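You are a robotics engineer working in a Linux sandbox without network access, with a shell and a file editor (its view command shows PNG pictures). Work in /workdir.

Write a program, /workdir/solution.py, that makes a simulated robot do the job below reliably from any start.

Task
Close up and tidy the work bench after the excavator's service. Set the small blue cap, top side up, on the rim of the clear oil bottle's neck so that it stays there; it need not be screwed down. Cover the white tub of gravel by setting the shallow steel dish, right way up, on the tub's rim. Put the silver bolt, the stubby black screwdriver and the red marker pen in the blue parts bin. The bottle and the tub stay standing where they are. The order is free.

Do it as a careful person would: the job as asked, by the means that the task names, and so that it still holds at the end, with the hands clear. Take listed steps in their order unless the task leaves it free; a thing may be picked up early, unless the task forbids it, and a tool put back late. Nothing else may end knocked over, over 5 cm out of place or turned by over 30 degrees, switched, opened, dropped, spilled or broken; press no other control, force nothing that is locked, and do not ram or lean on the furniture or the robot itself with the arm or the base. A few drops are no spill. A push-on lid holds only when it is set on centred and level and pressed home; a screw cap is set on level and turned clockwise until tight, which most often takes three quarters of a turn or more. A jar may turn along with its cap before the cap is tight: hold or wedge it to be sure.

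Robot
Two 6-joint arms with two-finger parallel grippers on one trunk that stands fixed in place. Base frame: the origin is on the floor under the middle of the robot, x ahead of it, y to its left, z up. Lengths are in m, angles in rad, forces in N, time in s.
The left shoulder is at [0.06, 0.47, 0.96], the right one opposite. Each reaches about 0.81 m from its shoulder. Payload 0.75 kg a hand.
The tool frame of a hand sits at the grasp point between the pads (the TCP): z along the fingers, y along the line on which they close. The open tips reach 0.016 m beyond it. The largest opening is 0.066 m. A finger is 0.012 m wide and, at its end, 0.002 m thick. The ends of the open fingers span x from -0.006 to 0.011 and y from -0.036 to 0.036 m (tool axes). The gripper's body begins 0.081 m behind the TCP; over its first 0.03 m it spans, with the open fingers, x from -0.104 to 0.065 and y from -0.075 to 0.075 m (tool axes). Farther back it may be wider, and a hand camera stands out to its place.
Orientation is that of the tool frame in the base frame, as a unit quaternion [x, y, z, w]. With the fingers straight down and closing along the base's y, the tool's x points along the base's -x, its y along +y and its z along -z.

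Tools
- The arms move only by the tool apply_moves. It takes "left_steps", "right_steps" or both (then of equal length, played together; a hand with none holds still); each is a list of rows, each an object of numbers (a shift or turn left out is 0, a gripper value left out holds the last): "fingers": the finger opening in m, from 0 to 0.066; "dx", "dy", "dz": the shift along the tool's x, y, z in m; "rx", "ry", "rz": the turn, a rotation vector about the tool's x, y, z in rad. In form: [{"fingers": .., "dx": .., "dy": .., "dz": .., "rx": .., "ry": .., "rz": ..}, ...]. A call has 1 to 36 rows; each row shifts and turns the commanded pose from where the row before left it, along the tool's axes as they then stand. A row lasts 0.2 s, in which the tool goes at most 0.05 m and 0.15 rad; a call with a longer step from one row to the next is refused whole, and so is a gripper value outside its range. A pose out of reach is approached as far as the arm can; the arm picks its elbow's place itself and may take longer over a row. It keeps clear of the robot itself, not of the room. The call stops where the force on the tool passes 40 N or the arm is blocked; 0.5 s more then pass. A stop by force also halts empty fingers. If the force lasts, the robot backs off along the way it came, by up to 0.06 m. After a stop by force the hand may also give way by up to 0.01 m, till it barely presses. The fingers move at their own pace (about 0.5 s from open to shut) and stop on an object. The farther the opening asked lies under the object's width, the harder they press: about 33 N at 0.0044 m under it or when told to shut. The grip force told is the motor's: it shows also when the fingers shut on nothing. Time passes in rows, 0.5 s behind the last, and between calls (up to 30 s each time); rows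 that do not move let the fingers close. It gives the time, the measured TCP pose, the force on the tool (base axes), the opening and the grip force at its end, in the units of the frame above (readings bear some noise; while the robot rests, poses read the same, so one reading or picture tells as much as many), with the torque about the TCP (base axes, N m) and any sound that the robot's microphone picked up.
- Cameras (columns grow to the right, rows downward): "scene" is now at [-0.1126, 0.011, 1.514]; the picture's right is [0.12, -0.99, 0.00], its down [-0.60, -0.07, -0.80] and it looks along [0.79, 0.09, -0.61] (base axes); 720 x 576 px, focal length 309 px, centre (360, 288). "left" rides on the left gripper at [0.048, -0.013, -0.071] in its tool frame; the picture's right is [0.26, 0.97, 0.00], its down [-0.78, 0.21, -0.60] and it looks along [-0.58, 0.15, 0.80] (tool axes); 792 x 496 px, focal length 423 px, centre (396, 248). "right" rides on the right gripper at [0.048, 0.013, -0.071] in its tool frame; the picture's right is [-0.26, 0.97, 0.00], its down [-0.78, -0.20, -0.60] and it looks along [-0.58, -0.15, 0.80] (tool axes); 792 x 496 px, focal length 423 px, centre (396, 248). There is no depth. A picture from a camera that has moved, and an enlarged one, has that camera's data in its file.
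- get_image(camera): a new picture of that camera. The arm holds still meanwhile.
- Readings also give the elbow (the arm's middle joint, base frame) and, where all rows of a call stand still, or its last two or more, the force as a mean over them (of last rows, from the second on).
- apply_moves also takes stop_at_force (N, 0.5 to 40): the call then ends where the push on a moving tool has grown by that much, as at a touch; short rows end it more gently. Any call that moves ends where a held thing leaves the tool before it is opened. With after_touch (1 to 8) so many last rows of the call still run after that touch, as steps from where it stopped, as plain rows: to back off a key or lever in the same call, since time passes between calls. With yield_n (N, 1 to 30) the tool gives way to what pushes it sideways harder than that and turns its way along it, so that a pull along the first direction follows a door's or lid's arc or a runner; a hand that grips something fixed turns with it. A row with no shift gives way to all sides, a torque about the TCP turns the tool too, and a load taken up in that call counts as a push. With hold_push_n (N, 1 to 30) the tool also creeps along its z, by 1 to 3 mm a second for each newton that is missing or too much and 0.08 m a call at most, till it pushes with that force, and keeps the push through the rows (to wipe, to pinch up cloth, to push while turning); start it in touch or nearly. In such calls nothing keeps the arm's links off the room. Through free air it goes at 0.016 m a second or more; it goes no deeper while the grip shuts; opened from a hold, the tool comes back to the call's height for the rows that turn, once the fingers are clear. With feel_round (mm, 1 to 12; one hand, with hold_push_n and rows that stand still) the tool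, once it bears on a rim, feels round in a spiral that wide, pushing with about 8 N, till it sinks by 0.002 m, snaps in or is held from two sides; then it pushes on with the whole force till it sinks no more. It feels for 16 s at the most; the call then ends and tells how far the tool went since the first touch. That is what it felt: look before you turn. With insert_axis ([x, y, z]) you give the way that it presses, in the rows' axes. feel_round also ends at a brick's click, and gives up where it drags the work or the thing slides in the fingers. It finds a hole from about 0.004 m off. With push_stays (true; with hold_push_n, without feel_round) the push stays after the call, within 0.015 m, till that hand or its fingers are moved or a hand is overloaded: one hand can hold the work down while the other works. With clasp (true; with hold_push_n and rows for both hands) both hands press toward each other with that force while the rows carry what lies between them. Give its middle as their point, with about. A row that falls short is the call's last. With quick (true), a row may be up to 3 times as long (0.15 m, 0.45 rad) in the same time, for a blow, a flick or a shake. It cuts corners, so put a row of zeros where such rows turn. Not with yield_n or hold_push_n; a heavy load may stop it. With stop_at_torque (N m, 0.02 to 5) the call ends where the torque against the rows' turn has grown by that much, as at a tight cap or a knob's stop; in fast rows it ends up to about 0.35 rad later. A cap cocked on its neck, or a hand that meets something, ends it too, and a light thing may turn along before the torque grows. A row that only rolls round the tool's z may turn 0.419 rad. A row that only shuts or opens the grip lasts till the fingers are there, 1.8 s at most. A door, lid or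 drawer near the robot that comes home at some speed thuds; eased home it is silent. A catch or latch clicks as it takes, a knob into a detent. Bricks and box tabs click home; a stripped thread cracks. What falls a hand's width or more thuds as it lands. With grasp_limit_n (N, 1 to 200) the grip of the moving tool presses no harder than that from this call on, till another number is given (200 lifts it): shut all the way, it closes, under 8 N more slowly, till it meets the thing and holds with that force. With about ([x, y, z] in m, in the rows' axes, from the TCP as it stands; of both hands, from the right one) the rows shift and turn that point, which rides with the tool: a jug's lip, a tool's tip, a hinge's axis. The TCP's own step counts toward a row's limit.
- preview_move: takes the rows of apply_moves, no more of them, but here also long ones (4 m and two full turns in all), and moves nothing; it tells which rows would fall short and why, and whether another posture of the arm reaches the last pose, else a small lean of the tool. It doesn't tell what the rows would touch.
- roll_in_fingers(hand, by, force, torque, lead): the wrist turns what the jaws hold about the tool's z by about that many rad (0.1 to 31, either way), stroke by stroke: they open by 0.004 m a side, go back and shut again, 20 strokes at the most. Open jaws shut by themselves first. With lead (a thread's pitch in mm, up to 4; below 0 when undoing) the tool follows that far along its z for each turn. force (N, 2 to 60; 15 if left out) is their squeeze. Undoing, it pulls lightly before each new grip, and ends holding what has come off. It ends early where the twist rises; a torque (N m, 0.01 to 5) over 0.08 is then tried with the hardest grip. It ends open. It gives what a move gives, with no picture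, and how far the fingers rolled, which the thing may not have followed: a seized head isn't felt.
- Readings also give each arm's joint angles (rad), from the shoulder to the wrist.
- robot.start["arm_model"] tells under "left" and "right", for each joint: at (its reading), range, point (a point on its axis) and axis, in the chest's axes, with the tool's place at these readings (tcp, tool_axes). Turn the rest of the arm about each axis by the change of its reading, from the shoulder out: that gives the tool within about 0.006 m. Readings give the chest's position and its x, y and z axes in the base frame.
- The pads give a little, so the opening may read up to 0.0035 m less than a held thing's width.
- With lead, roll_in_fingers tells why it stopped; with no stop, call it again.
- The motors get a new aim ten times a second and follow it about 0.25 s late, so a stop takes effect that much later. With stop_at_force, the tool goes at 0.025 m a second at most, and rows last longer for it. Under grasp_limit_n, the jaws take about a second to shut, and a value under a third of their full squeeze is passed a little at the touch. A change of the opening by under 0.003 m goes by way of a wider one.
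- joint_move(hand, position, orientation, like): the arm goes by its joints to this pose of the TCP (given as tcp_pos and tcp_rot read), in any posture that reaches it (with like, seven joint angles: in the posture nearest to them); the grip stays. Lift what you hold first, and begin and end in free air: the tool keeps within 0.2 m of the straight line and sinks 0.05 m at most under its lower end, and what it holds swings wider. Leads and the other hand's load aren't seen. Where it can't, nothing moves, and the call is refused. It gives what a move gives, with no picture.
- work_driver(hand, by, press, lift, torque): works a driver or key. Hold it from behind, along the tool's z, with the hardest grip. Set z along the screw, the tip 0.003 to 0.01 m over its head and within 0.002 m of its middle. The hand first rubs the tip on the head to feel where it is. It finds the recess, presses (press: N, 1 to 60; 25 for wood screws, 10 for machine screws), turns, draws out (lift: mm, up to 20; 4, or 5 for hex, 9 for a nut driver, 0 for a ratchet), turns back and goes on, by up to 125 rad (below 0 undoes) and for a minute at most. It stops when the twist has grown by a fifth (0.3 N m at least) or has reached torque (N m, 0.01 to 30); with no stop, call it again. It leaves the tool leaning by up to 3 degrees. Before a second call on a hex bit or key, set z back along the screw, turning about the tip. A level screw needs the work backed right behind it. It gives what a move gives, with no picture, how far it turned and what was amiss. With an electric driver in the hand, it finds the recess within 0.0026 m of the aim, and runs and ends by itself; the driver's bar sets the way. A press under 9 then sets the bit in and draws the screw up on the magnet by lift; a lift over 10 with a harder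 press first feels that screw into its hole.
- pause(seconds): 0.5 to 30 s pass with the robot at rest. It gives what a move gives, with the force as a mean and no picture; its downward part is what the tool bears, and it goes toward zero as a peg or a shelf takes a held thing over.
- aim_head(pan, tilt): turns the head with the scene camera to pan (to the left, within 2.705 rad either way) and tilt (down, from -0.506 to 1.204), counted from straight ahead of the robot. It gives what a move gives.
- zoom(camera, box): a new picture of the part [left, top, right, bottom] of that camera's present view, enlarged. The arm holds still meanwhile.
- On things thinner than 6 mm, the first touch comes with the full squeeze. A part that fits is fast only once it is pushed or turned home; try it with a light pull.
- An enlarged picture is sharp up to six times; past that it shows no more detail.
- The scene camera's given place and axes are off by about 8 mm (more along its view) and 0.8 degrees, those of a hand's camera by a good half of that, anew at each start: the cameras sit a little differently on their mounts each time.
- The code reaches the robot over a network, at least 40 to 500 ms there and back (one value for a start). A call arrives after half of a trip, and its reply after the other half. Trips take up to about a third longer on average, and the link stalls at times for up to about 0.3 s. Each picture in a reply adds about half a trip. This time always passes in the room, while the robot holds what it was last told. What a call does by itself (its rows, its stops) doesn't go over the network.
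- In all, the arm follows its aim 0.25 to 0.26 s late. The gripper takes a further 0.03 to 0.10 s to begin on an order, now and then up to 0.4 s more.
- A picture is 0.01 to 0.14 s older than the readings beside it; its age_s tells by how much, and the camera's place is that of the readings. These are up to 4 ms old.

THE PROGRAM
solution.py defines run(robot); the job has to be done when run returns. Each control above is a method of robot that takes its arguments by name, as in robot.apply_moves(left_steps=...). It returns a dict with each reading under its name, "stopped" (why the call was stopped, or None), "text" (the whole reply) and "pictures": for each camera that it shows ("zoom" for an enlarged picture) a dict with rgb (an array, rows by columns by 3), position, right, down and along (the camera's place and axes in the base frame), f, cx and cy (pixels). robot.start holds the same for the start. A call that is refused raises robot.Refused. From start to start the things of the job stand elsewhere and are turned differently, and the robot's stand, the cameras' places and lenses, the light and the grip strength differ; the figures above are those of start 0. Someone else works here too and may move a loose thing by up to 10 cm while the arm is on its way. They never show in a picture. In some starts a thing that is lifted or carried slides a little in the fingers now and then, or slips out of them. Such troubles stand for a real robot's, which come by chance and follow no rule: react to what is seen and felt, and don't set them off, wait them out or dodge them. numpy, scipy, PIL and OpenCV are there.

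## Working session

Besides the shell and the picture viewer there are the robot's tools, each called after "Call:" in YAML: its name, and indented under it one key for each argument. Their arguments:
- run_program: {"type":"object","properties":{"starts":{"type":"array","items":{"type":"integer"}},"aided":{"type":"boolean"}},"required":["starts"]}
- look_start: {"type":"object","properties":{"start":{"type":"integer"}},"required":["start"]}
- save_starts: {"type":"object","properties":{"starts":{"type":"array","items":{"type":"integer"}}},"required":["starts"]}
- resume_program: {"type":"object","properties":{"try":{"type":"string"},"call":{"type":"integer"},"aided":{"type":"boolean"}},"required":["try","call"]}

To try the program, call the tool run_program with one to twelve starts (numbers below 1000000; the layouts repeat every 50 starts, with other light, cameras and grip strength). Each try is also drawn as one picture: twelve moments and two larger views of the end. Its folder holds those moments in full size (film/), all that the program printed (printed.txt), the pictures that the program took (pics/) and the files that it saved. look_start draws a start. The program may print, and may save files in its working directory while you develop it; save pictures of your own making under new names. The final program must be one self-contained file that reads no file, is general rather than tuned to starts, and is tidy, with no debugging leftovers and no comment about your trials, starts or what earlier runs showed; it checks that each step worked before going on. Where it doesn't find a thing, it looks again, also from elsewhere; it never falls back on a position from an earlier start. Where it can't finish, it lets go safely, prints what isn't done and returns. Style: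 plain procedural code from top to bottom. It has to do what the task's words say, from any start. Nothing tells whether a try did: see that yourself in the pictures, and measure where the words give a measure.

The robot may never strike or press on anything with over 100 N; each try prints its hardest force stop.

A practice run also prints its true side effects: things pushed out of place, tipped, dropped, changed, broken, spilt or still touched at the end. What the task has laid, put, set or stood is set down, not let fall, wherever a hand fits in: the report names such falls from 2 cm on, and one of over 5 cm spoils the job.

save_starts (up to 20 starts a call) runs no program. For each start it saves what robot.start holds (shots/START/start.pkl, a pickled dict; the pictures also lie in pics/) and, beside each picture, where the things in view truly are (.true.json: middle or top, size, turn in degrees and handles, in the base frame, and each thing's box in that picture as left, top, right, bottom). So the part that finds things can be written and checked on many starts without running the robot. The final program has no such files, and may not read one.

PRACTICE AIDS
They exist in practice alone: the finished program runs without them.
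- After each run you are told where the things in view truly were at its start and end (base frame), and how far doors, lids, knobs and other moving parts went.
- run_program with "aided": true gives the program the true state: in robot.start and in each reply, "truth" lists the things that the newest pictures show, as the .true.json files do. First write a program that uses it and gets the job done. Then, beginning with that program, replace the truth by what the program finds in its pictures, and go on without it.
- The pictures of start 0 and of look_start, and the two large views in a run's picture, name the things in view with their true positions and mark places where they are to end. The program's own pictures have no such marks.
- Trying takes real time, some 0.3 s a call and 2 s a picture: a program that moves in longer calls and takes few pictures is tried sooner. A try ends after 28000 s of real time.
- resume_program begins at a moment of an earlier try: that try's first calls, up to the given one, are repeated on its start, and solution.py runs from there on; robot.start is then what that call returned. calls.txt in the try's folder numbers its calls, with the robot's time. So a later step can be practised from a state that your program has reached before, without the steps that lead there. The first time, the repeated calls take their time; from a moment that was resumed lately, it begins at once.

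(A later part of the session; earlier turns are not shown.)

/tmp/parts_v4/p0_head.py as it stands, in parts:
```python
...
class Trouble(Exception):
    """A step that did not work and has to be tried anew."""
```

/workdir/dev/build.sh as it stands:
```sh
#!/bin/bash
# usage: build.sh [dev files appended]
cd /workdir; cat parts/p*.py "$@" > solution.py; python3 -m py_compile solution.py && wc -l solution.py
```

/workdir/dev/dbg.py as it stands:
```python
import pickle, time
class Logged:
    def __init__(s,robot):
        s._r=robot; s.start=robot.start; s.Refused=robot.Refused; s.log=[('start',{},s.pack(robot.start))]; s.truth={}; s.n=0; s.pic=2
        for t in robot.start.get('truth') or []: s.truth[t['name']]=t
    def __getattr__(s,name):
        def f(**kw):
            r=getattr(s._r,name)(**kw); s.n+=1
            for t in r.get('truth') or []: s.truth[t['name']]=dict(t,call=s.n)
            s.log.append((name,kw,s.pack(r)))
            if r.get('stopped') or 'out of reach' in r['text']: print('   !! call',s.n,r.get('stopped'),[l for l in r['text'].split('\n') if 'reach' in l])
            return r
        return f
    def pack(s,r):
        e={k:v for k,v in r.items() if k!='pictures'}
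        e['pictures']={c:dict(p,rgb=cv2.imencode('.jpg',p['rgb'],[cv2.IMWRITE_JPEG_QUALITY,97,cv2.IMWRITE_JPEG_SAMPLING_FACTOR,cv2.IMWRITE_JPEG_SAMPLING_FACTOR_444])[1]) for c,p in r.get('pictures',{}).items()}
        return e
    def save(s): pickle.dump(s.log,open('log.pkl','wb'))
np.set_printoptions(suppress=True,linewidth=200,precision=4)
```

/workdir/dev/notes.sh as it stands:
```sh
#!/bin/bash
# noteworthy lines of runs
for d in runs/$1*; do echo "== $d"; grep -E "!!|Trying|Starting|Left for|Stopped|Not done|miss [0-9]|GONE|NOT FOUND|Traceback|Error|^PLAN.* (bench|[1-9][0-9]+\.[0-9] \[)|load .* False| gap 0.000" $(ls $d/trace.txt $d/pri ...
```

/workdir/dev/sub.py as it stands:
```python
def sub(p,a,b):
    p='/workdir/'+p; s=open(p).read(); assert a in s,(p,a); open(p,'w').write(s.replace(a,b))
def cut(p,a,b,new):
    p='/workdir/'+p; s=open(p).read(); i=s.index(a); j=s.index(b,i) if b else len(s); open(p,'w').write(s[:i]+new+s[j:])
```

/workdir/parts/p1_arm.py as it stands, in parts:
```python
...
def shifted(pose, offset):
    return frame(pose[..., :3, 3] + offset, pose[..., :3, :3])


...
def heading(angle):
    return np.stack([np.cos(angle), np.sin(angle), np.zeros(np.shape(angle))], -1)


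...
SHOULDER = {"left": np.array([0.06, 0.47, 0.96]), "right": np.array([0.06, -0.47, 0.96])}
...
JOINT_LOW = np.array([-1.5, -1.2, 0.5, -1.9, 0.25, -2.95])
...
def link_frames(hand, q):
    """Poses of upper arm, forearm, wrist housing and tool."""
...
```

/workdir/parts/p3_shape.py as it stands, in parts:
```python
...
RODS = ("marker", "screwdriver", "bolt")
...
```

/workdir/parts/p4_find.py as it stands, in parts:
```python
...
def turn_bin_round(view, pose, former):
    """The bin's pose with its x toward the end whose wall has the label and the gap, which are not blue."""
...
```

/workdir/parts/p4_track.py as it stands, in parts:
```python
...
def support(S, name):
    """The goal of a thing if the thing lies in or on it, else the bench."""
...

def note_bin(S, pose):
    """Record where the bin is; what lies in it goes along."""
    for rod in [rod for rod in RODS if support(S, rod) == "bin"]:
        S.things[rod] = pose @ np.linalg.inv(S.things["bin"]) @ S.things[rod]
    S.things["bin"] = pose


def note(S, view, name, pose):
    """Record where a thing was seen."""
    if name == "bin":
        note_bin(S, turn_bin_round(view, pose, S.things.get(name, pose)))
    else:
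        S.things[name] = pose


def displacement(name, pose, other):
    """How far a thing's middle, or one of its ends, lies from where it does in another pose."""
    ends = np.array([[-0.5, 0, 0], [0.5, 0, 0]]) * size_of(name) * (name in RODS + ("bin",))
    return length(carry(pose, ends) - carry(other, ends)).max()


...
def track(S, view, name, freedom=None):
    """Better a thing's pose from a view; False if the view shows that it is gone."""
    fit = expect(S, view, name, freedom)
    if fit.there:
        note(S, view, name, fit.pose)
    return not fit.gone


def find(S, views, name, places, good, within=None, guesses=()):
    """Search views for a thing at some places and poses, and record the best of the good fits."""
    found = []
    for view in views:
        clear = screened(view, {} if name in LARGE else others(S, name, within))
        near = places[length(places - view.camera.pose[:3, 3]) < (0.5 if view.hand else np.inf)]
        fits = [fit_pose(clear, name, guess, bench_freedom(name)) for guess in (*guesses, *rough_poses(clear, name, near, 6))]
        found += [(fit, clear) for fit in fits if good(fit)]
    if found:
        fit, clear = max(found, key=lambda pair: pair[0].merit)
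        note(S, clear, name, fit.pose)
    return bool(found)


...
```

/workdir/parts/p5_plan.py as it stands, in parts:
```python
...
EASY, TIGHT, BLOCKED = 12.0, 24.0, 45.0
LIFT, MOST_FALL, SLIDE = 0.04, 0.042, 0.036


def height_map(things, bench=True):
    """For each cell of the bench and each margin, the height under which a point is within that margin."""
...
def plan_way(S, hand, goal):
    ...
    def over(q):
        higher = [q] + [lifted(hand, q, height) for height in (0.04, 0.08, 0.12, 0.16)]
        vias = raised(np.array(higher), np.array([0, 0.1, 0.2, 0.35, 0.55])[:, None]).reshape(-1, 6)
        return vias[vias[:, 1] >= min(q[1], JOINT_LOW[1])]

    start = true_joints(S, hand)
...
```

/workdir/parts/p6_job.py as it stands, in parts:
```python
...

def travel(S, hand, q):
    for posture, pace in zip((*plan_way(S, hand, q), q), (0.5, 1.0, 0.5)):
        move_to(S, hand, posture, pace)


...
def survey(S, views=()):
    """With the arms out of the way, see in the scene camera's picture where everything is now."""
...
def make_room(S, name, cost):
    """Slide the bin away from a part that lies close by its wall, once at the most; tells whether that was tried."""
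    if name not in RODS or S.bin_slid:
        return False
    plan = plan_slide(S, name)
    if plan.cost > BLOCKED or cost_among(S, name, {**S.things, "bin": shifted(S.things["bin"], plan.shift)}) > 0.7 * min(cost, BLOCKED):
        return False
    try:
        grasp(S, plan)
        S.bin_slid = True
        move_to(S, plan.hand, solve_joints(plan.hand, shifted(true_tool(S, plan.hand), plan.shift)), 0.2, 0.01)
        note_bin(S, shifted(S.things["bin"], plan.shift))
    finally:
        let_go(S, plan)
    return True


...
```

```bash
cd /workdir && rm -rf /tmp/parts_v5 && cp -r parts /tmp/parts_v5 && python3 - <<'E'
exec(open('/workdir/dev/sub.py').read())
# bin orientation is decided when the bin is found; tracking keeps it
cut('parts/p4_track.py','def note_bin(S, pose):','def displacement(', '''def note(S, name, pose):
    """Record where a thing is; what lies in the bin goes along with it."""
    for rod in [rod for rod in RODS if support(S, rod) == name]:
        S.things[rod] = pose @ np.linalg.inv(S.things[name]) @ S.things[rod]
    S.things[name] = pose


''')
sub('parts/p4_track.py','''        note(S, view, name, fit.pose)
    return not fit.gone''','''        note(S, name, fit.pose)
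    return not fit.gone''')
sub('parts/p4_track.py','''        note(S, clear, name, fit.pose)
''','''        note(S, name, turn_bin_round(clear, fit.pose, S.things.get(name, fit.pose)) if name == "bin" else fit.pose)
''')
sub('parts/p4_track.py','''        note(S, view, name, fit.pose)
    else:
        S.things.pop''','''        note(S, name, fit.pose)
    else:
        S.things.pop''')
sub('parts/p6_job.py','note(S, view, name, fit.pose)','note(S, name, fit.pose)')
sub('parts/p6_job.py','note_bin(S, shifted(S.things["bin"], plan.shift))','note(S, "bin", shifted(S.things["bin"], plan.shift))')
# vias stay in front of the waist's axis
sub('parts/p5_plan.py','''        return vias[vias[:, 1] >= min(q[1], JOINT_LOW[1])]
''','''        reach = (link_frames(hand, vias)[2][:, :3, 3] - SHOULDER[hand]) @ heading(q[0])
        return vias[(vias[:, 1] >= min(q[1], JOINT_LOW[1])) & (reach >= min(reach[0], WRIST_AHEAD))]
''')
sub('parts/p5_plan.py','''LIFT, MOST_FALL, SLIDE = 0.04, 0.042, 0.036
''','''LIFT, MOST_FALL, SLIDE = 0.04, 0.042, 0.036
# The wrist stays this far ahead of the waist's axis; near that axis the arm would swing round.
WRIST_AHEAD = 0.16
''')
sub('parts/p6_job.py','''def travel(S, hand, q):
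''','''def travel(S, hand, q):
    if not np.isfinite(q).all():
        raise Trouble(f"a place is out of the {hand} arm's reach")
''')
E
grep -n "note(\|note_bin" parts/*.py dev/*.py | cut -c1-150; cat dev/sub.py
```

```text
parts/p4_track.py:38:def note(S, name, pose):
parts/p4_track.py:69:        note(S, name, fit.pose)
parts/p4_track.py:83:        note(S, name, turn_bin_round(clear, fit.pose, S.things.get(name, fit.pose)) if name == "bin" else fit.pose)
parts/p4_track.py:118:        note(S, name, fit.pose)
parts/p6_job.py:97:                note(S, name, fit.pose)
parts/p6_job.py:299:        note(S, "bin", shifted(S.things["bin"], plan.shift))
dev/base.py:14:        s.note('start',{},robot.start)
dev/base.py:15:    def note(s,name,kw,r):
dev/base.py:22:        r=getattr(s.r,name)(**kw); s.note(name,kw,r); return r
def sub(p,a,b):
    p='/workdir/'+p; s=open(p).read(); assert a in s,(p,a); open(p,'w').write(s.replace(a,b))
def cut(p,a,b,new):
    p='/workdir/'+p; s=open(p).read(); i=s.index(a); j=s.index(b,i) if b else len(s); open(p,'w').write(s[:i]+new+s[j:])
```

```bash
cd /workdir && ls runs | sed 's/_start.*//' | sort | uniq -c | tr '\n' ' '; echo; grep -l "slipped" runs/*/printed.txt | tr '\n' ' '; echo; for f in $(grep -l "slipped" runs/01[0-8]*/printed.txt); do d=$(dirname $f); t=$(ls $d/trace.txt $d/printed.txt 2>/dev/null | tail -1); echo "== $d"; grep -B3 -A2 "slipped" $t | cut -c1-170; done | head -90
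```

```text
      1 003       1 004       1 005       1 006       1 007       1 008      12 009       1 010       1 011       4 012       8 013      12 014      10 015       1 016      10 017      10 018 
runs/012_start2/printed.txt runs/013_start4/printed.txt runs/013_start8/printed.txt runs/015_start13/printed.txt runs/017_start13/printed.txt 
== runs/012_start2
   109 placing [ 0.068 -0.017 -1.553  0.308  0.028  0.007] fall 7
   !! call 110 stopped in row 1 (left hand): the held thing left the tool; the commanded pose is now the measured one []
   110 gap 0.0 T[screwdriver 0.427 0.034 0.916 yaw -177 tilt 22 @110]
Starting over: the screwdriver has slipped out of the fingers.
   112 let go T[screwdriver 0.427 0.034 0.916 yaw -177 tilt 22 @112] T[bin 0.666 0.182 0.962 yaw -4 tilt 0 @112]
   122 find screwdriver 1 None err [-8.4  1.1 -0.8] yaw 2 tilt 5/22 0.87/1.00/1.0* | 0.44/1.00/0.4 | 0.43/1.00/1.0
--
   427 load dish True sc 0.83 sh 0.28 err [-8.6 -1.   2.6] yaw 0 tilt 4/4 gap 0.0042 [ 24.7 -51.5  47.6]
   !! call 428 stopped in row 8 (right hand): the held thing left the tool; the commanded pose is now the measured one []
   428 gap 0.0 T[dish 0.584 -0.028 0.921 yaw -95 tilt 0 @428]
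Starting over: the dish has slipped out of the fingers.
   430 let go T[dish 0.584 -0.028 0.921 yaw -95 tilt 0 @430] T[tub 0.515 -0.214 0.943 yaw 100 tilt 0 @430]
   439 find dish 1 None err [-4.8  2.3  0. ] yaw 0 tilt 0/0 0.67/1.00/0.6* | 0.67/1.00/0.6* | 0.32/1.00/0.4
== runs/013_start4
   219 load dish True sc 0.69 sh 0.33 err [-1.1  1.1 -0.4] yaw 0 tilt 1/0 gap 0.003 [25.2 57.7 49.3]
   !! call 221 stopped in row 1 (left hand): the held thing left the tool; the commanded pose is now the measured one []
   221 gap 0.0 T[dish 0.480 0.071 0.921 yaw -97 tilt 0 @221]
Starting over: the dish has slipped out of the fingers.
   223 let go T[dish 0.480 0.071 0.921 yaw -97 tilt 0 @223] T[tub 0.503 -0.077 0.943 yaw 114 tilt 0 @223]
   232 find dish 1 None err [-5.4  0.6  0. ] yaw 0 tilt 0/0 0.69/1.00/0.6* | 0.36/1.00/0.6 | 0.36/1.00/0.2
== runs/013_start8
   222 load dish True sc 0.68 sh 0.38 err [-2.7  3.3  1. ] yaw 0 tilt 3/3 gap 0.0037 [ 2.2 52.5 50.3]
   !! call 224 stopped in row 1 (left hand): the held thing left the tool; the commanded pose is now the measured one []
   224 gap 0.0 T[dish 0.530 0.195 0.921 yaw -171 tilt 0 @224]
Starting over: the dish has slipped out of the fingers.
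   226 let go T[dish 0.530 0.195 0.921 yaw -171 tilt 0 @226] T[tub 0.544 0.036 0.943 yaw 82 tilt 0 @226]
   235 find dish 1 None err [-1.3  4.1  0. ] yaw 0 tilt 0/0 0.70/1.00/0.6* | 0.70/1.00/0.6* | 0.70/1.00/0.6*
== runs/015_start13
   113 placing [ 0.06   0.003 -1.397  0.154  0.324  0.002] fall 11
   !! call 114 stopped in row 1 (left hand): the held thing left the tool; the commanded pose is now the measured one []
   114 gap 0.0001 T[screwdriver 0.444 0.116 0.910 yaw -24 tilt 154 @114]
Starting over: the screwdriver has slipped out of the fingers.
   116 miss 12
   116 let go T[screwdriver 0.444 0.116 0.910 yaw -24 tilt 154 @116] T[bin 0.525 0.235 0.962 yaw -87 tilt 0 @116]
== runs/017_start13
    56 expect marker left sc 0.83 sh 0.82 there err [ 2.7 -3.4  0. ] yaw -1 tilt 0/0
    59 lower left 0.7 T[marker 0.521 0.376 0.909 yaw 21 tilt 0 @59] 
    61 gap 0.0 T[marker 0.515 0.389 0.910 yaw 28 tilt 98 @61]
Starting over: the marker has slipped out of the fingers.
    63 let go T[marker 0.511 0.393 0.910 yaw 26 tilt 135 @63] T[bin 0.525 0.235 0.962 yaw -87 tilt 0 @63]
    73 find marker 1 None err [ 5.3 -6.4 -1. ] yaw -0 tilt 0/135 0.82/1.00/0.9* | 0.56/1.00/0.9 | 0.51/1.00/0.8
--
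   284 load dish False sc 0.60 sh 0.47 err [15.5  3.4  2.9] yaw 0 tilt 48/42 gap 0.0022 [33.  54.8 55.1]
   !! call 285 stopped in row 17 (left hand): the held thing left the tool; the commanded pose is now the measured one []
   285 gap 0.0001 T[dish 0.417 -0.006 0.922 yaw -89 tilt 1 @285]
Starting over: the dish has slipped out of the fingers.
   287 let go T[dish 0.418 -0.006 0.921 yaw -89 tilt 0 @287] T[tub 0.347 -0.147 0.943 yaw 138 tilt 0 @287]
   297 expect tub None sc 0.16 sh 1.00 GONE err [17.2 15.7 -0.5] yaw 0 tilt 0/0
```

```bash
cd /workdir && cat > dev/force.py <<'E'


_count={'dish':0,'cap':0}
_isd=is_done
def is_done(S,name):
    return _isd(S,name) and (name not in _count or _count[name]>=2)
_tf=transfer
def transfer(S,plan):
    _tf(S,plan)
    if plan.name in _count and plan.goal!='bench' and _isd(S,plan.name): _count[plan.name]+=1
_br=bring
def bring(S,name,may_wait):
    if name=='bolt' and not S.bin_slid and not hasattr(S,'forced'):
        S.forced=1; survey(S); S.sources[name]=S.things[name]
        make_room(S,name,1e9) if not globals().update(cost_among=lambda *a:0) else 0
        globals().update(cost_among=_ca)
    _br(S,name,may_wait)
_ca=cost_among
E
dev/build.sh dev/dbg.py dev/trace.py dev/force.py
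```

```text
1873 solution.py
```

Call:
run_program:
  starts: [0,1,3,32]
  aided: true

```text
start 0: the program crashed; ended at 298 s after 158 calls; force stops 0; side effects: none; picture: runs/019_start0/film.png
truly, at the start (base frame, m): lid middle [0.54, -0.4, 0.908], turned -90.0 degrees; bottle of hydraulic oil middle [0.448, -0.296, 0.994], turned 173.0 degrees; steel parts dish middle [0.652, 0.054, 0.921], turned -89.0 degrees; tub of model gravel middle [0.409, -0.094, 0.943], turned -33.0 degrees; marker pen middle [0.444, 0.399, 0.909], turned 176.0 degrees; parts bin middle [0.457, 0.252, 0.962], turned 91.0 degrees; stubby screwdriver middle [0.472, 0.115, 0.916], turned -47.0 degrees; bolt middle [0.413, 0.034, 0.909], turned 6.0 degrees; kitchen scale tare button middle [0.634, 0.455, 0.919], slid to -0.0 (shut 0.0, open 0.002)
truly, at the end (base frame, m): lid middle [0.54, -0.4, 0.908], turned -90.0 degrees; bottle of hydraulic oil middle [0.448, -0.296, 0.994], turned 173.0 degrees; steel parts dish middle [0.652, 0.054, 0.921], turned -89.0 degrees; tub of model gravel middle [0.409, -0.094, 0.943], turned -33.0 degrees; marker pen middle [0.443, 0.283, 0.913], turned 60.0 degrees; parts bin middle [0.456, 0.284, 0.962], turned 91.0 degrees; stubby screwdriver middle [0.507, 0.298, 0.92], turned 91.0 degrees; bolt middle [0.413, 0.034, 0.909], turned 6.0 degrees; left bench drawer middle [0.518, 0.315, 0.789], slid to 0.0 (shut 0.0, open 0.34); kitchen scale middle [0.72, 0.51, 0.909], turned -90.0 degrees; charger start key middle [0.802, 0.291, 0.941], slid to -0.0 (shut 0.0, open 0.002); pack charger middle [0.878, 0.32, 0.92], turned -90.0 degrees; test card middle [0.77, 0.06, 0.901]; pack charger cord middle [0.914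, 0.472, 0.907]
truly, parts that move: kitchen scale tare button slides from 0 (shut) to 2 (open) mm: -0 at the start, -0 to -0 on the way, -0 at the end; left bench drawer slides from 0 (shut) to 340 (open) mm: 0 at the start, 0 to 0 on the way, 0 at the end; charger start key slides from 0 (shut) to 2 (open) mm: -0 at the start, -0 to -0 on the way, -0 at the end; right bench drawer slides from 0 (shut) to 340 (open) mm: 0 at the start, 0 to 0 on the way, 0 at the end; oil flow dial turns from -120 (shut) to 120 (open) degrees: 0 at the start, 0 to 0 on the way, 0 at the end
Traceback (most recent call last):
  File "solution.py", line 1850, in run
    try: _run(_G.robot)
         ~~~~^^^^^^^^^^
  File "solution.py", line 1747, in run
    bring(S, name, may_wait)
    ~~~~~^^^^^^^^^^^^^^^^^^^
  File "solution.py", line 1870, in bring
    make_room(S,name,1e9) if not globals().update(cost_among=lambda *a:0) else 0
    ~~~~~~~~~^^^^^^^^^^^^
  File "solution.py", line 1798, in g
    r=f(*a,**k)
  File "solution.py", line 1712, in make_room
    let_go(S, plan)
    ~~~~~~^^^^^^^^^
  File "solution.py", line 1799, in g
    if after: after(r,*a,**k)
              ~~~~~^^^^^^^^^^
  File "solution.py", line 1843, in <lambda>
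    _wrap('let_go',lambda r,S,plan:_p('let go',_tr(plan.name),_tr(GOALS[plan.name])))
                                                                  ~~~~~^^^^^^^^^^^
KeyError: 'bin'

start 1: the program crashed; ended at 355 s after 204 calls; force stops 0; side effects: none; picture: runs/019_start1/film.png
truly, at the start (base frame, m): lid middle [0.49, -0.45, 0.908], turned -90.0 degrees; bottle of hydraulic oil middle [0.603, -0.368, 0.994], turned 33.0 degrees; steel parts dish middle [0.581, 0.005, 0.921], turned 115.0 degrees; tub of model gravel middle [0.408, -0.178, 0.943], turned -103.0 degrees; marker pen middle [0.365, 0.429, 0.909], turned -33.0 degrees; parts bin middle [0.434, 0.236, 0.962], turned 77.0 degrees; stubby screwdriver middle [0.339, 0.068, 0.916], turned -106.0 degrees; bolt middle [0.415, -0.063, 0.909], turned -122.0 degrees; kitchen scale tare button middle [0.584, 0.405, 0.919], slid to -0.0 (shut 0.0, open 0.002); right bench drawer middle [0.468, -0.32, 0.789], slid to 0.0 (shut 0.0, open 0.34); kitchen scale middle [0.67, 0.46, 0.909], turned -90.0 degrees
truly, at the end (base frame, m): lid middle [0.49, -0.45, 0.908], turned -90.0 degrees; bottle of hydraulic oil middle [0.603, -0.368, 0.994], turned 33.0 degrees; steel parts dish middle [0.581, 0.005, 0.921], turned 115.0 degrees; tub of model gravel middle [0.408, -0.178, 0.943], turned -103.0 degrees; marker pen middle [0.465, 0.264, 0.913], turned 48.0 degrees; parts bin middle [0.442, 0.267, 0.962], turned 77.0 degrees; stubby screwdriver middle [0.407, 0.272, 0.92], turned -95.0 degrees; bolt middle [0.415, -0.063, 0.909], turned -122.0 degrees; kitchen scale tare button middle [0.584, 0.405, 0.919], slid to -0.0 (shut 0.0, open 0.002); kitchen scale middle [0.67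, 0.46, 0.909], turned -90.0 degrees; left bench drawer middle [0.468, 0.265, 0.789], slid to 0.0 (shut 0.0, open 0.34); charger start key middle [0.752, 0.241, 0.941], slid to -0.0 (shut 0.0, open 0.002); pack charger middle [0.828, 0.27, 0.92], turned -90.0 degrees; pack charger cord middle [0.864, 0.422, 0.907]; test card middle [0.72, 0.01, 0.901]; pack charger plug middle [0.85, 0.578, 0.975], turned 0.0 degrees
truly, parts that move: kitchen scale tare button slides from 0 (shut) to 2 (open) mm: -0 at the start, -0 to -0 on the way, -0 at the end; right bench drawer slides from 0 (shut) to 340 (open) mm: 0 at the start, 0 to 0 on the way, 0 at the end; left bench drawer slides from 0 (shut) to 340 (open) mm: 0 at the start, 0 to 0 on the way, 0 at the end; charger start key slides from 0 (shut) to 2 (open) mm: -0 at the start, -0 to -0 on the way, -0 at the end; oil flow dial turns from -120 (shut) to 120 (open) degrees: 0 at the start, 0 to 0 on the way, 0 at the end; transmitter power switch slides from -12 (shut) to 0 (open) mm: -0 at the start, -0 to -0 on the way, -0 at the end
Starting over: the marker is not where it was.
Traceback (most recent call last):
  File "solution.py", line 1850, in run
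    try: _run(_G.robot)
         ~~~~^^^^^^^^^^
  File "solution.py", line 1747, in run
    bring(S, name, may_wait)
    ~~~~~^^^^^^^^^^^^^^^^^^^
  File "solution.py", line 1870, in bring
    make_room(S,name,1e9) if not globals().update(cost_among=lambda *a:0) else 0
    ~~~~~~~~~^^^^^^^^^^^^
  File "solution.py", line 1798, in g
    r=f(*a,**k)
  File "solution.py", line 1712, in make_room
    let_go(S, plan)
    ~~~~~~^^^^^^^^^
  File "solution.py", line 1799, in g
    if after: after(r,*a,**k)
              ~~~~~^^^^^^^^^^
  File "solution.py", line 1843, in <lambda>
    _wrap('let_go',lambda r,S,plan:_p('let go',_tr(plan.name),_tr(GOALS[plan.name])))
                                                                  ~~~~~^^^^^^^^^^^
KeyError: 'bin'

start 3: the program crashed; ended at 300 s after 161 calls; force stops 0; side effects: none; picture: runs/019_start3/film.png
truly, at the start (base frame, m): lid middle [0.44, -0.4, 0.908], turned -90.0 degrees; bottle of hydraulic oil middle [0.532, -0.3, 0.994], turned 35.0 degrees; steel parts dish middle [0.52, 0.06, 0.921], turned -90.0 degrees; tub of model gravel middle [0.493, -0.106, 0.943], turned -25.0 degrees; marker pen middle [0.428, 0.427, 0.909], turned -103.0 degrees; parts bin middle [0.388, 0.248, 0.962], turned 94.0 degrees; stubby screwdriver middle [0.365, 0.046, 0.916], turned 59.0 degrees; bolt middle [0.304, -0.029, 0.909], turned 178.0 degrees; kitchen scale tare button middle [0.534, 0.455, 0.919], slid to -0.0 (shut 0.0, open 0.002); kitchen scale middle [0.62, 0.51, 0.909], turned -90.0 degrees; left bench drawer middle [0.418, 0.315, 0.789], slid to 0.0 (shut 0.0, open 0.34); right bench drawer middle [0.418, -0.27, 0.789], slid to 0.0 (shut 0.0, open 0.34)
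truly, at the end (base frame, m): lid middle [0.44, -0.4, 0.908], turned -90.0 degrees; bottle of hydraulic oil middle [0.532, -0.3, 0.994], turned 35.0 degrees; steel parts dish middle [0.52, 0.06, 0.921], turned -90.0 degrees; tub of model gravel middle [0.493, -0.106, 0.943], turned -25.0 degrees; parts bin middle [0.387, 0.278, 0.962], turned 95.0 degrees; stubby screwdriver middle [0.421, 0.281, 0.92], turned -85.0 degrees; bolt middle [0.304, -0.029, 0.909], turned 178.0 degrees; kitchen scale tare button middle [0.534, 0.455, 0.919], slid to -0.0 (shut 0.0, open 0.002); left bench drawer middle [0.418, 0.315, 0.789], slid to 0.0 (shut 0.0, open 0.34); kitchen scale middle [0.62, 0.51, 0.909], turned -90.0 degrees; charger start key middle [0.702, 0.291, 0.941], slid to -0.0 (shut 0.0, open 0.002); pack charger middle [0.778, 0.32, 0.92], turned -90.0 degrees; test card middle [0.67, 0.06, 0.901]; pack charger cord middle [0.814, 0.472, 0.907]
truly, parts that move: kitchen scale tare button slides from 0 (shut) to 2 (open) mm: -0 at the start, -0 to -0 on the way, -0 at the end; left bench drawer slides from 0 (shut) to 340 (open) mm: 0 at the start, 0 to 0 on the way, 0 at the end; right bench drawer slides from 0 (shut) to 340 (open) mm: 0 at the start, 0 to 0 on the way, 0 at the end; charger start key slides from 0 (shut) to 2 (open) mm: -0 at the start, -0 to -0 on the way, -0 at the end; oil flow dial turns from -120 (shut) to 120 (open) degrees: 0 at the start, 0 to 0 on the way, 0 at the end; transmitter power switch slides from -12 (shut) to 0 (open) mm: -0 at the start, -0 to -0 on the way, -0 at the end; right stick turns from 0 (shut) to 25 (open) degrees: 0 at the start, 0 to 0 on the way, 0 at the end; left stick turns from 0 (shut) to 25 (open) degrees: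 0 at the start, 0 to 0 on the way, 0 at the end
Traceback (most recent call last):
  File "solution.py", line 1850, in run
    try: _run(_G.robot)
         ~~~~^^^^^^^^^^
  File "solution.py", line 1747, in run
    bring(S, name, may_wait)
    ~~~~~^^^^^^^^^^^^^^^^^^^
  File "solution.py", line 1870, in bring
    make_room(S,name,1e9) if not globals().update(cost_among=lambda *a:0) else 0
    ~~~~~~~~~^^^^^^^^^^^^
  File "solution.py", line 1798, in g
    r=f(*a,**k)
  File "solution.py", line 1712, in make_room
    let_go(S, plan)
    ~~~~~~^^^^^^^^^
  File "solution.py", line 1799, in g
    if after: after(r,*a,**k)
              ~~~~~^^^^^^^^^^
  File "solution.py", line 1843, in <lambda>
    _wrap('let_go',lambda r,S,plan:_p('let go',_tr(plan.name),_tr(GOALS[plan.name])))
                                                                  ~~~~~^^^^^^^^^^^
KeyError: 'bin'

start 32: the program crashed; ended at 268 s after 162 calls; force stops 0; side effects: none; picture: runs/019_start32/film.png
truly, at the start (base frame, m): lid middle [0.59, -0.4, 0.908], turned -90.0 degrees; bottle of hydraulic oil middle [0.489, -0.346, 0.994], turned 156.0 degrees; steel parts dish middle [0.68, 0.07, 0.921], turned 76.0 degrees; tub of model gravel middle [0.542, -0.146, 0.943], turned -1.0 degrees; marker pen middle [0.52, 0.47, 0.909], turned -16.0 degrees; parts bin middle [0.521, 0.301, 0.962], turned 69.0 degrees; stubby screwdriver middle [0.426, 0.097, 0.916], turned -101.0 degrees; bolt middle [0.482, -0.013, 0.909], turned 43.0 degrees
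truly, at the end (base frame, m): lid middle [0.59, -0.4, 0.908], turned -90.0 degrees; bottle of hydraulic oil middle [0.489, -0.346, 0.994], turned 156.0 degrees; steel parts dish middle [0.68, 0.07, 0.921], turned 76.0 degrees; tub of model gravel middle [0.542, -0.146, 0.943], turned -1.0 degrees; marker pen middle [0.539, 0.331, 0.913], turned 99.0 degrees; parts bin middle [0.533, 0.329, 0.962], turned 69.0 degrees; stubby screwdriver middle [0.495, 0.339, 0.92], turned 63.0 degrees; bolt middle [0.482, -0.013, 0.909], turned 43.0 degrees; left bench drawer middle [0.568, 0.315, 0.789], slid to 0.0 (shut 0.0, open 0.34); kitchen scale middle [0.77, 0.51, 0.909], turned -90.0 degrees; test card middle [0.82, 0.06, 0.901]
truly, parts that move: kitchen scale tare button slides from 0 (shut) to 2 (open) mm: -0 at the start, -0 to -0 on the way, -0 at the end; left bench drawer slides from 0 (shut) to 340 (open) mm: 0 at the start, 0 to 0 on the way, 0 at the end; charger start key slides from 0 (shut) to 2 (open) mm: -0 at the start, -0 to -0 on the way, -0 at the end; right bench drawer slides from 0 (shut) to 340 (open) mm: 0 at the start, 0 to 0 on the way, 0 at the end
Traceback (most recent call last):
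  File "solution.py", line 1850, in run
    try: _run(_G.robot)
         ~~~~^^^^^^^^^^
  File "solution.py", line 1747, in run
    bring(S, name, may_wait)
    ~~~~~^^^^^^^^^^^^^^^^^^^
  File "solution.py", line 1870, in bring
    make_room(S,name,1e9) if not globals().update(cost_among=lambda *a:0) else 0
    ~~~~~~~~~^^^^^^^^^^^^
  File "solution.py", line 1798, in g
    r=f(*a,**k)
  File "solution.py", line 1712, in make_room
    let_go(S, plan)
    ~~~~~~^^^^^^^^^
  File "solution.py", line 1799, in g
    if after: after(r,*a,**k)
              ~~~~~^^^^^^^^^^
  File "solution.py", line 1843, in <lambda>
    _wrap('let_go',lambda r,S,plan:_p('let go',_tr(plan.name),_tr(GOALS[plan.name])))
                                                                  ~~~~~^^^^^^^^^^^
KeyError: 'bin'
```

```bash
cd /workdir && sed -i "s/_tr(plan.name),_tr(GOALS\[plan.name\])))/_tr(plan.name),_tr(GOALS.get(plan.name))))/" dev/trace.py && grep -n "let go" dev/trace.py && dev/build.sh dev/dbg.py dev/trace.py dev/force.py
```

```text
70:_wrap('let_go',lambda r,S,plan:_p('let go',_tr(plan.name),_tr(GOALS.get(plan.name))))
1873 solution.py
```

Call:
run_program:
  starts: [0,1,3,32]
  aided: true

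```text
start 0: the program ran to its end; ended at 707 s after 434 calls; force stops 0; side effects: none; picture: runs/020_start0/film.png
truly, at the start (base frame, m): lid middle [0.54, -0.4, 0.908], turned -90.0 degrees; bottle of hydraulic oil middle [0.448, -0.296, 0.994], turned 173.0 degrees; steel parts dish middle [0.652, 0.054, 0.921], turned -89.0 degrees; tub of model gravel middle [0.409, -0.094, 0.943], turned -33.0 degrees; marker pen middle [0.444, 0.399, 0.909], turned 176.0 degrees; parts bin middle [0.457, 0.252, 0.962], turned 91.0 degrees; stubby screwdriver middle [0.472, 0.115, 0.916], turned -47.0 degrees; bolt middle [0.413, 0.034, 0.909], turned 6.0 degrees; kitchen scale tare button middle [0.634, 0.455, 0.919], slid to -0.0 (shut 0.0, open 0.002)
truly, at the end (base frame, m): lid middle [0.45, -0.295, 1.086], turned -117.0 degrees; bottle of hydraulic oil middle [0.45, -0.295, 0.994], turned 172.0 degrees; steel parts dish middle [0.409, -0.093, 0.996], turned -93.0 degrees; tub of model gravel middle [0.409, -0.094, 0.943], turned -33.0 degrees; marker pen middle [0.456, 0.282, 0.913], turned 126.0 degrees; parts bin middle [0.456, 0.284, 0.962], turned 91.0 degrees; stubby screwdriver middle [0.513, 0.295, 0.92], turned 93.0 degrees
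truly, parts that move: kitchen scale tare button slides from 0 (shut) to 2 (open) mm: -0 at the start, -0 to -0 on the way, -0 at the end; left bench drawer slides from 0 (shut) to 340 (open) mm: 0 at the start, 0 to 0 on the way, 0 at the end; charger start key slides from 0 (shut) to 2 (open) mm: -0 at the start, -0 to -0 on the way, -0 at the end; right bench drawer slides from 0 (shut) to 340 (open) mm: 0 at the start, 0 to 0 on the way, 0 at the end; oil flow dial turns from -120 (shut) to 120 (open) degrees: 0 at the start, 0 to 0 on the way, 0 at the end; right stick sideways turns from 0 (shut) to 25 (open) degrees: -0 at the start, -0 to -0 on the way, -0 at the end; right stick turns from 0 (shut) to 25 (open) degrees: 0 at the start, 0 to 0 on the way, 0 at the end; right track lever turns from 0 (shut) to 25 (open) degrees: 0 at the start, 0 to 0 on the way, 0 at the end
All done.

start 1: the program ran to its end; ended at 710 s after 550 calls; force stops 0; side effects: none; picture: runs/020_start1/film.png
truly, at the start (base frame, m): lid middle [0.49, -0.45, 0.908], turned -90.0 degrees; bottle of hydraulic oil middle [0.603, -0.368, 0.994], turned 33.0 degrees; steel parts dish middle [0.581, 0.005, 0.921], turned 115.0 degrees; tub of model gravel middle [0.408, -0.178, 0.943], turned -103.0 degrees; marker pen middle [0.365, 0.429, 0.909], turned -33.0 degrees; parts bin middle [0.434, 0.236, 0.962], turned 77.0 degrees; stubby screwdriver middle [0.339, 0.068, 0.916], turned -106.0 degrees; bolt middle [0.415, -0.063, 0.909], turned -122.0 degrees; kitchen scale tare button middle [0.584, 0.405, 0.919], slid to -0.0 (shut 0.0, open 0.002); right bench drawer middle [0.468, -0.32, 0.789], slid to 0.0 (shut 0.0, open 0.34); kitchen scale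 middle [0.67, 0.46, 0.909], turned -90.0 degrees
truly, at the end (base frame, m): lid middle [0.603, -0.368, 1.086], turned -81.0 degrees; bottle of hydraulic oil middle [0.603, -0.368, 0.994], turned 32.0 degrees; steel parts dish middle [0.407, -0.18, 0.996], turned 36.0 degrees; tub of model gravel middle [0.408, -0.178, 0.943], turned -103.0 degrees; marker pen middle [0.481, 0.255, 0.914], turned 77.0 degrees; parts bin middle [0.438, 0.266, 0.962], turned 78.0 degrees; stubby screwdriver middle [0.426, 0.27, 0.92], turned -99.0 degrees; bolt middle [0.371, 0.275, 0.912], turned 109.0 degrees; kitchen scale tare button middle [0.584, 0.405, 0.919], slid to -0.0 (shut 0.0, open 0.002)
truly, parts that move: kitchen scale tare button slides from 0 (shut) to 2 (open) mm: -0 at the start, -0 to -0 on the way, -0 at the end; right bench drawer slides from 0 (shut) to 340 (open) mm: 0 at the start, 0 to 0 on the way, 0 at the end; left bench drawer slides from 0 (shut) to 340 (open) mm: 0 at the start, 0 to 0 on the way, 0 at the end; charger start key slides from 0 (shut) to 2 (open) mm: -0 at the start, -0 to -0 on the way, -0 at the end; oil flow dial turns from -120 (shut) to 120 (open) degrees: 0 at the start, 0 to 0 on the way, 0 at the end; transmitter power switch slides from -12 (shut) to 0 (open) mm: -0 at the start, -0 to -0 on the way, -0 at the end; right stick sideways turns from 0 (shut) to 25 (open) degrees: -0 at the start, -0 to -0 on the way, -0 at the end; right stick turns from 0 (shut) to 25 (open) degrees: 0 at the start, 0 to 0 on the way, 0 at the end
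All done.

start 3: the program ran to its end; ended at 801 s after 503 calls; force stops 0; side effects: none; picture: runs/020_start3/film.png
truly, at the start (base frame, m): lid middle [0.44, -0.4, 0.908], turned -90.0 degrees; bottle of hydraulic oil middle [0.532, -0.3, 0.994], turned 35.0 degrees; steel parts dish middle [0.52, 0.06, 0.921], turned -90.0 degrees; tub of model gravel middle [0.493, -0.106, 0.943], turned -25.0 degrees; marker pen middle [0.428, 0.427, 0.909], turned -103.0 degrees; parts bin middle [0.388, 0.248, 0.962], turned 94.0 degrees; stubby screwdriver middle [0.365, 0.046, 0.916], turned 59.0 degrees; bolt middle [0.304, -0.029, 0.909], turned 178.0 degrees; kitchen scale tare button middle [0.534, 0.455, 0.919], slid to -0.0 (shut 0.0, open 0.002); kitchen scale middle [0.62, 0.51, 0.909], turned -90.0 degrees; left bench drawer middle [0.418, 0.315, 0.789], slid to 0.0 (shut 0.0, open 0.34); right bench drawer middle [0.418, -0.27, 0.789], slid to 0.0 (shut 0.0, open 0.34)
truly, at the end (base frame, m): lid middle [0.533, -0.3, 1.086], turned -81.0 degrees; bottle of hydraulic oil middle [0.533, -0.3, 0.994], turned 35.0 degrees; steel parts dish middle [0.493, -0.107, 0.996], turned -141.0 degrees; tub of model gravel middle [0.493, -0.106, 0.943], turned -25.0 degrees; marker pen middle [0.396, 0.28, 0.913], turned 124.0 degrees; parts bin middle [0.387, 0.278, 0.962], turned 95.0 degrees; stubby screwdriver middle [0.352, 0.265, 0.92], turned 101.0 degrees; bolt middle [0.449, 0.307, 0.912], turned -93.0 degrees; kitchen scale tare button middle [0.534, 0.455, 0.919], slid to -0.0 (shut 0.0, open 0.002); kitchen scale middle [0.62, 0.51, 0.909], turned -90.0 degrees
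truly, parts that move: kitchen scale tare button slides from 0 (shut) to 2 (open) mm: -0 at the start, -0 to -0 on the way, -0 at the end; left bench drawer slides from 0 (shut) to 340 (open) mm: 0 at the start, 0 to 0 on the way, 0 at the end; right bench drawer slides from 0 (shut) to 340 (open) mm: 0 at the start, 0 to 0 on the way, 0 at the end; charger start key slides from 0 (shut) to 2 (open) mm: -0 at the start, -0 to -0 on the way, -0 at the end; oil flow dial turns from -120 (shut) to 120 (open) degrees: 0 at the start, 0 to 0 on the way, 0 at the end; transmitter power switch slides from -12 (shut) to 0 (open) mm: -0 at the start, -0 to -0 on the way, -0 at the end; right stick turns from 0 (shut) to 25 (open) degrees: 0 at the start, 0 to 0 on the way, 0 at the end; left stick turns from 0 (shut) to 25 (open) degrees: 0 at the start, 0 to 0 on the way, 0 at the end
All done.

start 32: the program ran to its end; ended at 654 s after 457 calls; force stops 0; side effects: none; picture: runs/020_start32/film.png
truly, at the start (base frame, m): lid middle [0.59, -0.4, 0.908], turned -90.0 degrees; bottle of hydraulic oil middle [0.489, -0.346, 0.994], turned 156.0 degrees; steel parts dish middle [0.68, 0.07, 0.921], turned 76.0 degrees; tub of model gravel middle [0.542, -0.146, 0.943], turned -1.0 degrees; marker pen middle [0.52, 0.47, 0.909], turned -16.0 degrees; parts bin middle [0.521, 0.301, 0.962], turned 69.0 degrees; stubby screwdriver middle [0.426, 0.097, 0.916], turned -101.0 degrees; bolt middle [0.482, -0.013, 0.909], turned 43.0 degrees
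truly, at the end (base frame, m): lid middle [0.488, -0.346, 1.086], turned -172.0 degrees; bottle of hydraulic oil middle [0.488, -0.346, 0.994], turned 157.0 degrees; steel parts dish middle [0.541, -0.146, 0.996], turned 74.0 degrees; tub of model gravel middle [0.542, -0.146, 0.943], turned 0.0 degrees; parts bin middle [0.534, 0.331, 0.962], turned 69.0 degrees; stubby screwdriver middle [0.563, 0.327, 0.92], turned -112.0 degrees
truly, parts that move: kitchen scale tare button slides from 0 (shut) to 2 (open) mm: -0 at the start, -0 to -0 on the way, -0 at the end; left bench drawer slides from 0 (shut) to 340 (open) mm: 0 at the start, 0 to 0 on the way, 0 at the end; charger start key slides from 0 (shut) to 2 (open) mm: -0 at the start, -0 to -0 on the way, -0 at the end; right bench drawer slides from 0 (shut) to 340 (open) mm: 0 at the start, 0 to 0 on the way, 0 at the end; right stick sideways turns from 0 (shut) to 25 (open) degrees: -0 at the start, -0 to -0 on the way, -0 at the end; left stick sideways turns from 0 (shut) to 25 (open) degrees: -0 at the start, -0 to -0 on the way, -0 at the end
All done.
```

```bash
cd /workdir && dev/notes.sh 020; for s in 0 1 3 32; do echo "-- $s"; grep -E "^PLAN.*(dish|cap)|on rim|ROOM|SLIDE" runs/020_start$s/trace.txt | cut -c1-150; done
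```

```text
== runs/020_start0
    43 find marker 1 None NOT FOUND
    43 find cap 1 None NOT FOUND
   241 load dish False sc 0.62 sh 0.20 err [ 7.6 -0.  -2. ] yaw 0 tilt 2/8 gap 0.0035 [-25.  -57.   41.2]
   292 load dish False sc 0.80 sh 0.18 err [ 4.  -0.4 -2.2] yaw 0 tilt 4/4 gap 0.0035 [  3.5 -57.3  51. ]
== runs/020_start1
   246 load dish False sc 0.59 sh 0.46 err [10.7  6.   7.2] yaw 0 tilt 2/7 gap 0.0037 [-20.8 -56.5  46.4]
   296 load dish False sc 0.64 sh 0.18 err [ 7.9  7.2 -0.2] yaw 0 tilt 5/5 gap 0.0042 [ 1.6 57.3 51. ]
== runs/020_start3
   238 load dish False sc 0.77 sh 0.16 err [ 7.7 -0.5  3. ] yaw 0 tilt 3/7 gap 0.0051 [-22.2  57.1  43.2]
   243 load dish False sc 0.50 sh 0.22 err [ 4.6 -5.1  1.5] yaw 0 tilt 5/11 gap 0.0047 [-22.2  57.1  43.2]
   255 miss 14
== runs/020_start32
    42 find marker 1 None NOT FOUND
    42 find cap 1 None NOT FOUND
PLAN 222 dish left bench 14.7 [ 0.64 -0.24  0.77 -0.99  0.    0.5   0.02  0.63  0.    0.    0.   -3.14]
PLAN 222 dish left bench 14.7 [ 0.64 -0.24  0.77 -0.99  0.    0.5   0.02  0.63  0.    0.    0.   -3.14]
   246 load dish False sc 0.47 sh 0.19 err [  2.7   4.5 -16.1] yaw 0 tilt 4/14 gap 0.0039 [-35.8 -54.9  60.2]
-- 0
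   144 SLIDE plan left 0.0 [-0.001  0.036  0.   ]
   162 ROOM bolt 1000000000.0 True T[bin 0.456 0.284 0.962 yaw 91 tilt 0 @162]
PLAN 221 dish left tub 2.3 [ 0.67 -0.2   0.73  1.    0.    0.    0.   -0.63  0.    0.    0.    0.  ] T[dish 0.652 0.054 0.921 yaw -89 tilt 0 @221]
   266 on rim dish err [ 2.8  1.9 -1.6] yaw 0 tilt 1/0 False T[dish 0.404 -0.090 0.996 yaw -118 tilt 0 @266] T[tub 0.409 -0.094 0.943 yaw -33 tilt 0 @
PLAN 276 dish right tub 0.3 [ 0.36 -0.26 -0.01 -0.99  0.    0.    0.    0.43  0.    0.    0.    0.  ] T[dish 0.404 -0.090 0.996 yaw -118 tilt 0 @276]
   312 on rim dish err [ 2.   3.7 -0.3] yaw 0 tilt 0/0 False T[dish 0.409 -0.093 0.996 yaw -93 tilt 0 @312] T[tub 0.409 -0.094 0.943 yaw -33 tilt 0 @3
PLAN 321 cap right bottle 0.2 [-0.71  0.94 -0.25  0.56  0.    0.    0.   -0.49  0.    0.    0.    0.  ] T[cap 0.540 -0.400 0.908 yaw -90 tilt 0 @321]
   376 on rim cap err [ 3.8  2.9 -1. ] yaw 0 tilt 1/0 False T[cap 0.449 -0.296 1.086 yaw -119 tilt 0 @376] T[bottle 0.449 -0.296 0.994 yaw 173 tilt 0 
PLAN 385 cap right bottle 0.2 [ 0.13 -0.21 -0.25  0.98  0.    0.    0.    0.02  0.    0.    0.    0.  ] T[cap 0.449 -0.296 1.086 yaw -119 tilt 0 @385]
   424 on rim cap err [ 4.6  2.6 -0.7] yaw 0 tilt 1/0 False T[cap 0.450 -0.295 1.086 yaw -117 tilt 0 @424] T[bottle 0.450 -0.295 0.994 yaw 172 tilt 0 
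-- 1
   146 SLIDE plan left 0.0 [0.008 0.035 0.   ]
   162 ROOM bolt 1000000000.0 True T[bin 0.438 0.266 0.962 yaw 78 tilt 0 @162]
PLAN 224 dish right tub 1.8 [ 0.97 -0.38  0.58  1.    0.    0.    0.   -1.55  0.    0.    0.    0.  ] T[dish 0.581 0.005 0.921 yaw 115 tilt 0 @224]
   270 on rim dish err [ 9.4  3.9 -1.2] yaw 0 tilt 1/0 False T[dish 0.403 -0.176 0.996 yaw 30 tilt 0 @270] T[tub 0.408 -0.178 0.943 yaw -103 tilt 0 @2
PLAN 279 dish right tub 0.3 [-0.78  0.45  0.03  0.49  0.    0.    0.    0.11  0.    0.    0.    0.  ] T[dish 0.403 -0.176 0.996 yaw 30 tilt 0 @279]
   315 on rim dish err [7.9 3.9 0.4] yaw 0 tilt 0/0 False T[dish 0.407 -0.180 0.996 yaw 36 tilt 0 @315] T[tub 0.408 -0.178 0.943 yaw -103 tilt 0 @315]
PLAN 324 cap right bottle 0.6 [-0.98  0.52 -0.47  0.23  0.    0.    0.    0.14  0.    0.    0.    0.  ] T[cap 0.490 -0.450 0.908 yaw -90 tilt 0 @324]
   464 on rim cap err [10.2  4.3 -1.1] yaw 0 tilt 1/0 False T[cap 0.602 -0.368 1.086 yaw -82 tilt 0 @464] T[bottle 0.602 -0.368 0.994 yaw 32 tilt 0 @4
PLAN 473 cap right bottle 0.6 [ 0.06 -0.25 -0.49  0.34  0.    0.    0.   -0.    0.    0.    0.    0.  ] T[cap 0.602 -0.368 1.086 yaw -82 tilt 0 @473]
   541 on rim cap err [9.2 5.1 0.5] yaw 0 tilt 1/0 False T[cap 0.603 -0.368 1.086 yaw -81 tilt 0 @541] T[bottle 0.603 -0.368 0.994 yaw 32 tilt 0 @541]
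-- 3
   141 SLIDE plan left 0.0 [-0.002  0.036  0.   ]
   160 ROOM bolt 1000000000.0 True T[bin 0.387 0.278 0.962 yaw 95 tilt 0 @160]
PLAN 220 dish right tub 2.8 [ 0.4   0.35  0.65  0.04  0.    0.    0.   -0.96  0.    0.    0.    0.  ] T[dish 0.520 0.060 0.921 yaw -90 tilt 0 @220]
   260 on rim dish err [ 3.1 -4.  -1.3] yaw 0 tilt 0/0 False T[dish 0.492 -0.107 0.996 yaw -147 tilt 0 @260] T[tub 0.493 -0.106 0.943 yaw -25 tilt 0 @
PLAN 270 dish right tub 0.3 [ 0.41 -0.69 -0.02 -0.69  0.    0.    0.    0.15  0.    0.    0.    0.  ] T[dish 0.492 -0.107 0.996 yaw -147 tilt 0 @270]
   305 on rim dish err [ 4.4 -3.3 -1.5] yaw 0 tilt 1/0 False T[dish 0.493 -0.107 0.996 yaw -141 tilt 0 @305] T[tub 0.493 -0.106 0.943 yaw -25 tilt 0 @
PLAN 315 cap right bottle 0.2 [-0.95  0.71 -0.25  0.35  0.    0.    0.    0.19  0.    0.    0.    0.  ] T[cap 0.440 -0.400 0.908 yaw -90 tilt 0 @315]
   366 on rim cap err [ 1.7 -4.  -0.9] yaw 0 tilt 1/0 False T[cap 0.532 -0.300 1.086 yaw -80 tilt 0 @366] T[bottle 0.532 -0.300 0.994 yaw 35 tilt 0 @3
PLAN 375 cap right bottle 0.2 [-0.9   0.32 -0.27  0.42  0.    0.    0.    0.01  0.    0.    0.    0.  ] T[cap 0.532 -0.300 1.086 yaw -80 tilt 0 @375]
   493 on rim cap err [ 1.1 -3.5 -0.2] yaw 0 tilt 1/0 False T[cap 0.533 -0.300 1.086 yaw -81 tilt 0 @493] T[bottle 0.533 -0.300 0.994 yaw 35 tilt 0 @4
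-- 32
   146 SLIDE plan left 0.0 [0.013 0.034 0.   ]
   165 ROOM bolt 1000000000.0 True T[bin 0.534 0.331 0.962 yaw 69 tilt 0 @165]
PLAN 222 dish left bench 14.7 [ 0.64 -0.24  0.77 -0.99  0.    0.5   0.02  0.63  0.    0.    0.   -3.14] T[dish 0.680 0.070 0.921 yaw 76 tilt 0 @222]
PLAN 222 dish left bench 14.7 [ 0.64 -0.24  0.77 -0.99  0.    0.5   0.02  0.63  0.    0.    0.   -3.14] T[dish 0.680 0.070 0.921 yaw 76 tilt 0 @222]
PLAN 269 dish right tub 0.3 [ 0.44 -0.23 -0.04  0.54  0.    0.    0.   -0.03  0.    0.    0.    0.  ] T[dish 0.499 0.011 0.921 yaw 106 tilt 0 @269]
   305 on rim dish err [1.9 1.6 0.5] yaw 0 tilt 2/0 False T[dish 0.543 -0.145 0.996 yaw 75 tilt 0 @305] T[tub 0.542 -0.146 0.943 yaw -1 tilt 0 @305]
PLAN 314 dish right tub 0.3 [ 0.45 -0.16 -0.04  0.53  0.    0.    0.   -0.07  0.    0.    0.    0.  ] T[dish 0.543 -0.145 0.996 yaw 75 tilt 0 @314]
   351 on rim dish err [2.2 1.9 0.3] yaw 0 tilt 2/0 False T[dish 0.541 -0.146 0.996 yaw 74 tilt 0 @351] T[tub 0.542 -0.146 0.943 yaw 0 tilt 0 @351]
PLAN 361 cap right bottle 0.3 [-0.46  0.94 -0.25 -0.95  0.    0.    0.   -1.43  0.    0.    0.    0.  ] T[cap 0.590 -0.400 0.908 yaw -90 tilt 0 @272]
   402 on rim cap err [ 2.8  1.1 -0.7] yaw 0 tilt 0/0 False T[cap 0.489 -0.346 1.086 yaw -172 tilt 0 @402] T[bottle 0.489 -0.346 0.994 yaw 157 tilt 0 
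PLAN 411 cap right bottle 0.2 [-0.91  0.65 -0.25  0.51  0.    0.    0.   -0.01  0.    0.    0.    0.  ] T[cap 0.489 -0.346 1.086 yaw -172 tilt 0 @411]
   448 on rim cap err [ 3.4  1.4 -1.2] yaw 0 tilt 0/0 False T[cap 0.488 -0.346 1.086 yaw -172 tilt 0 @448] T[bottle 0.488 -0.346 0.994 yaw 157 tilt 0 
```

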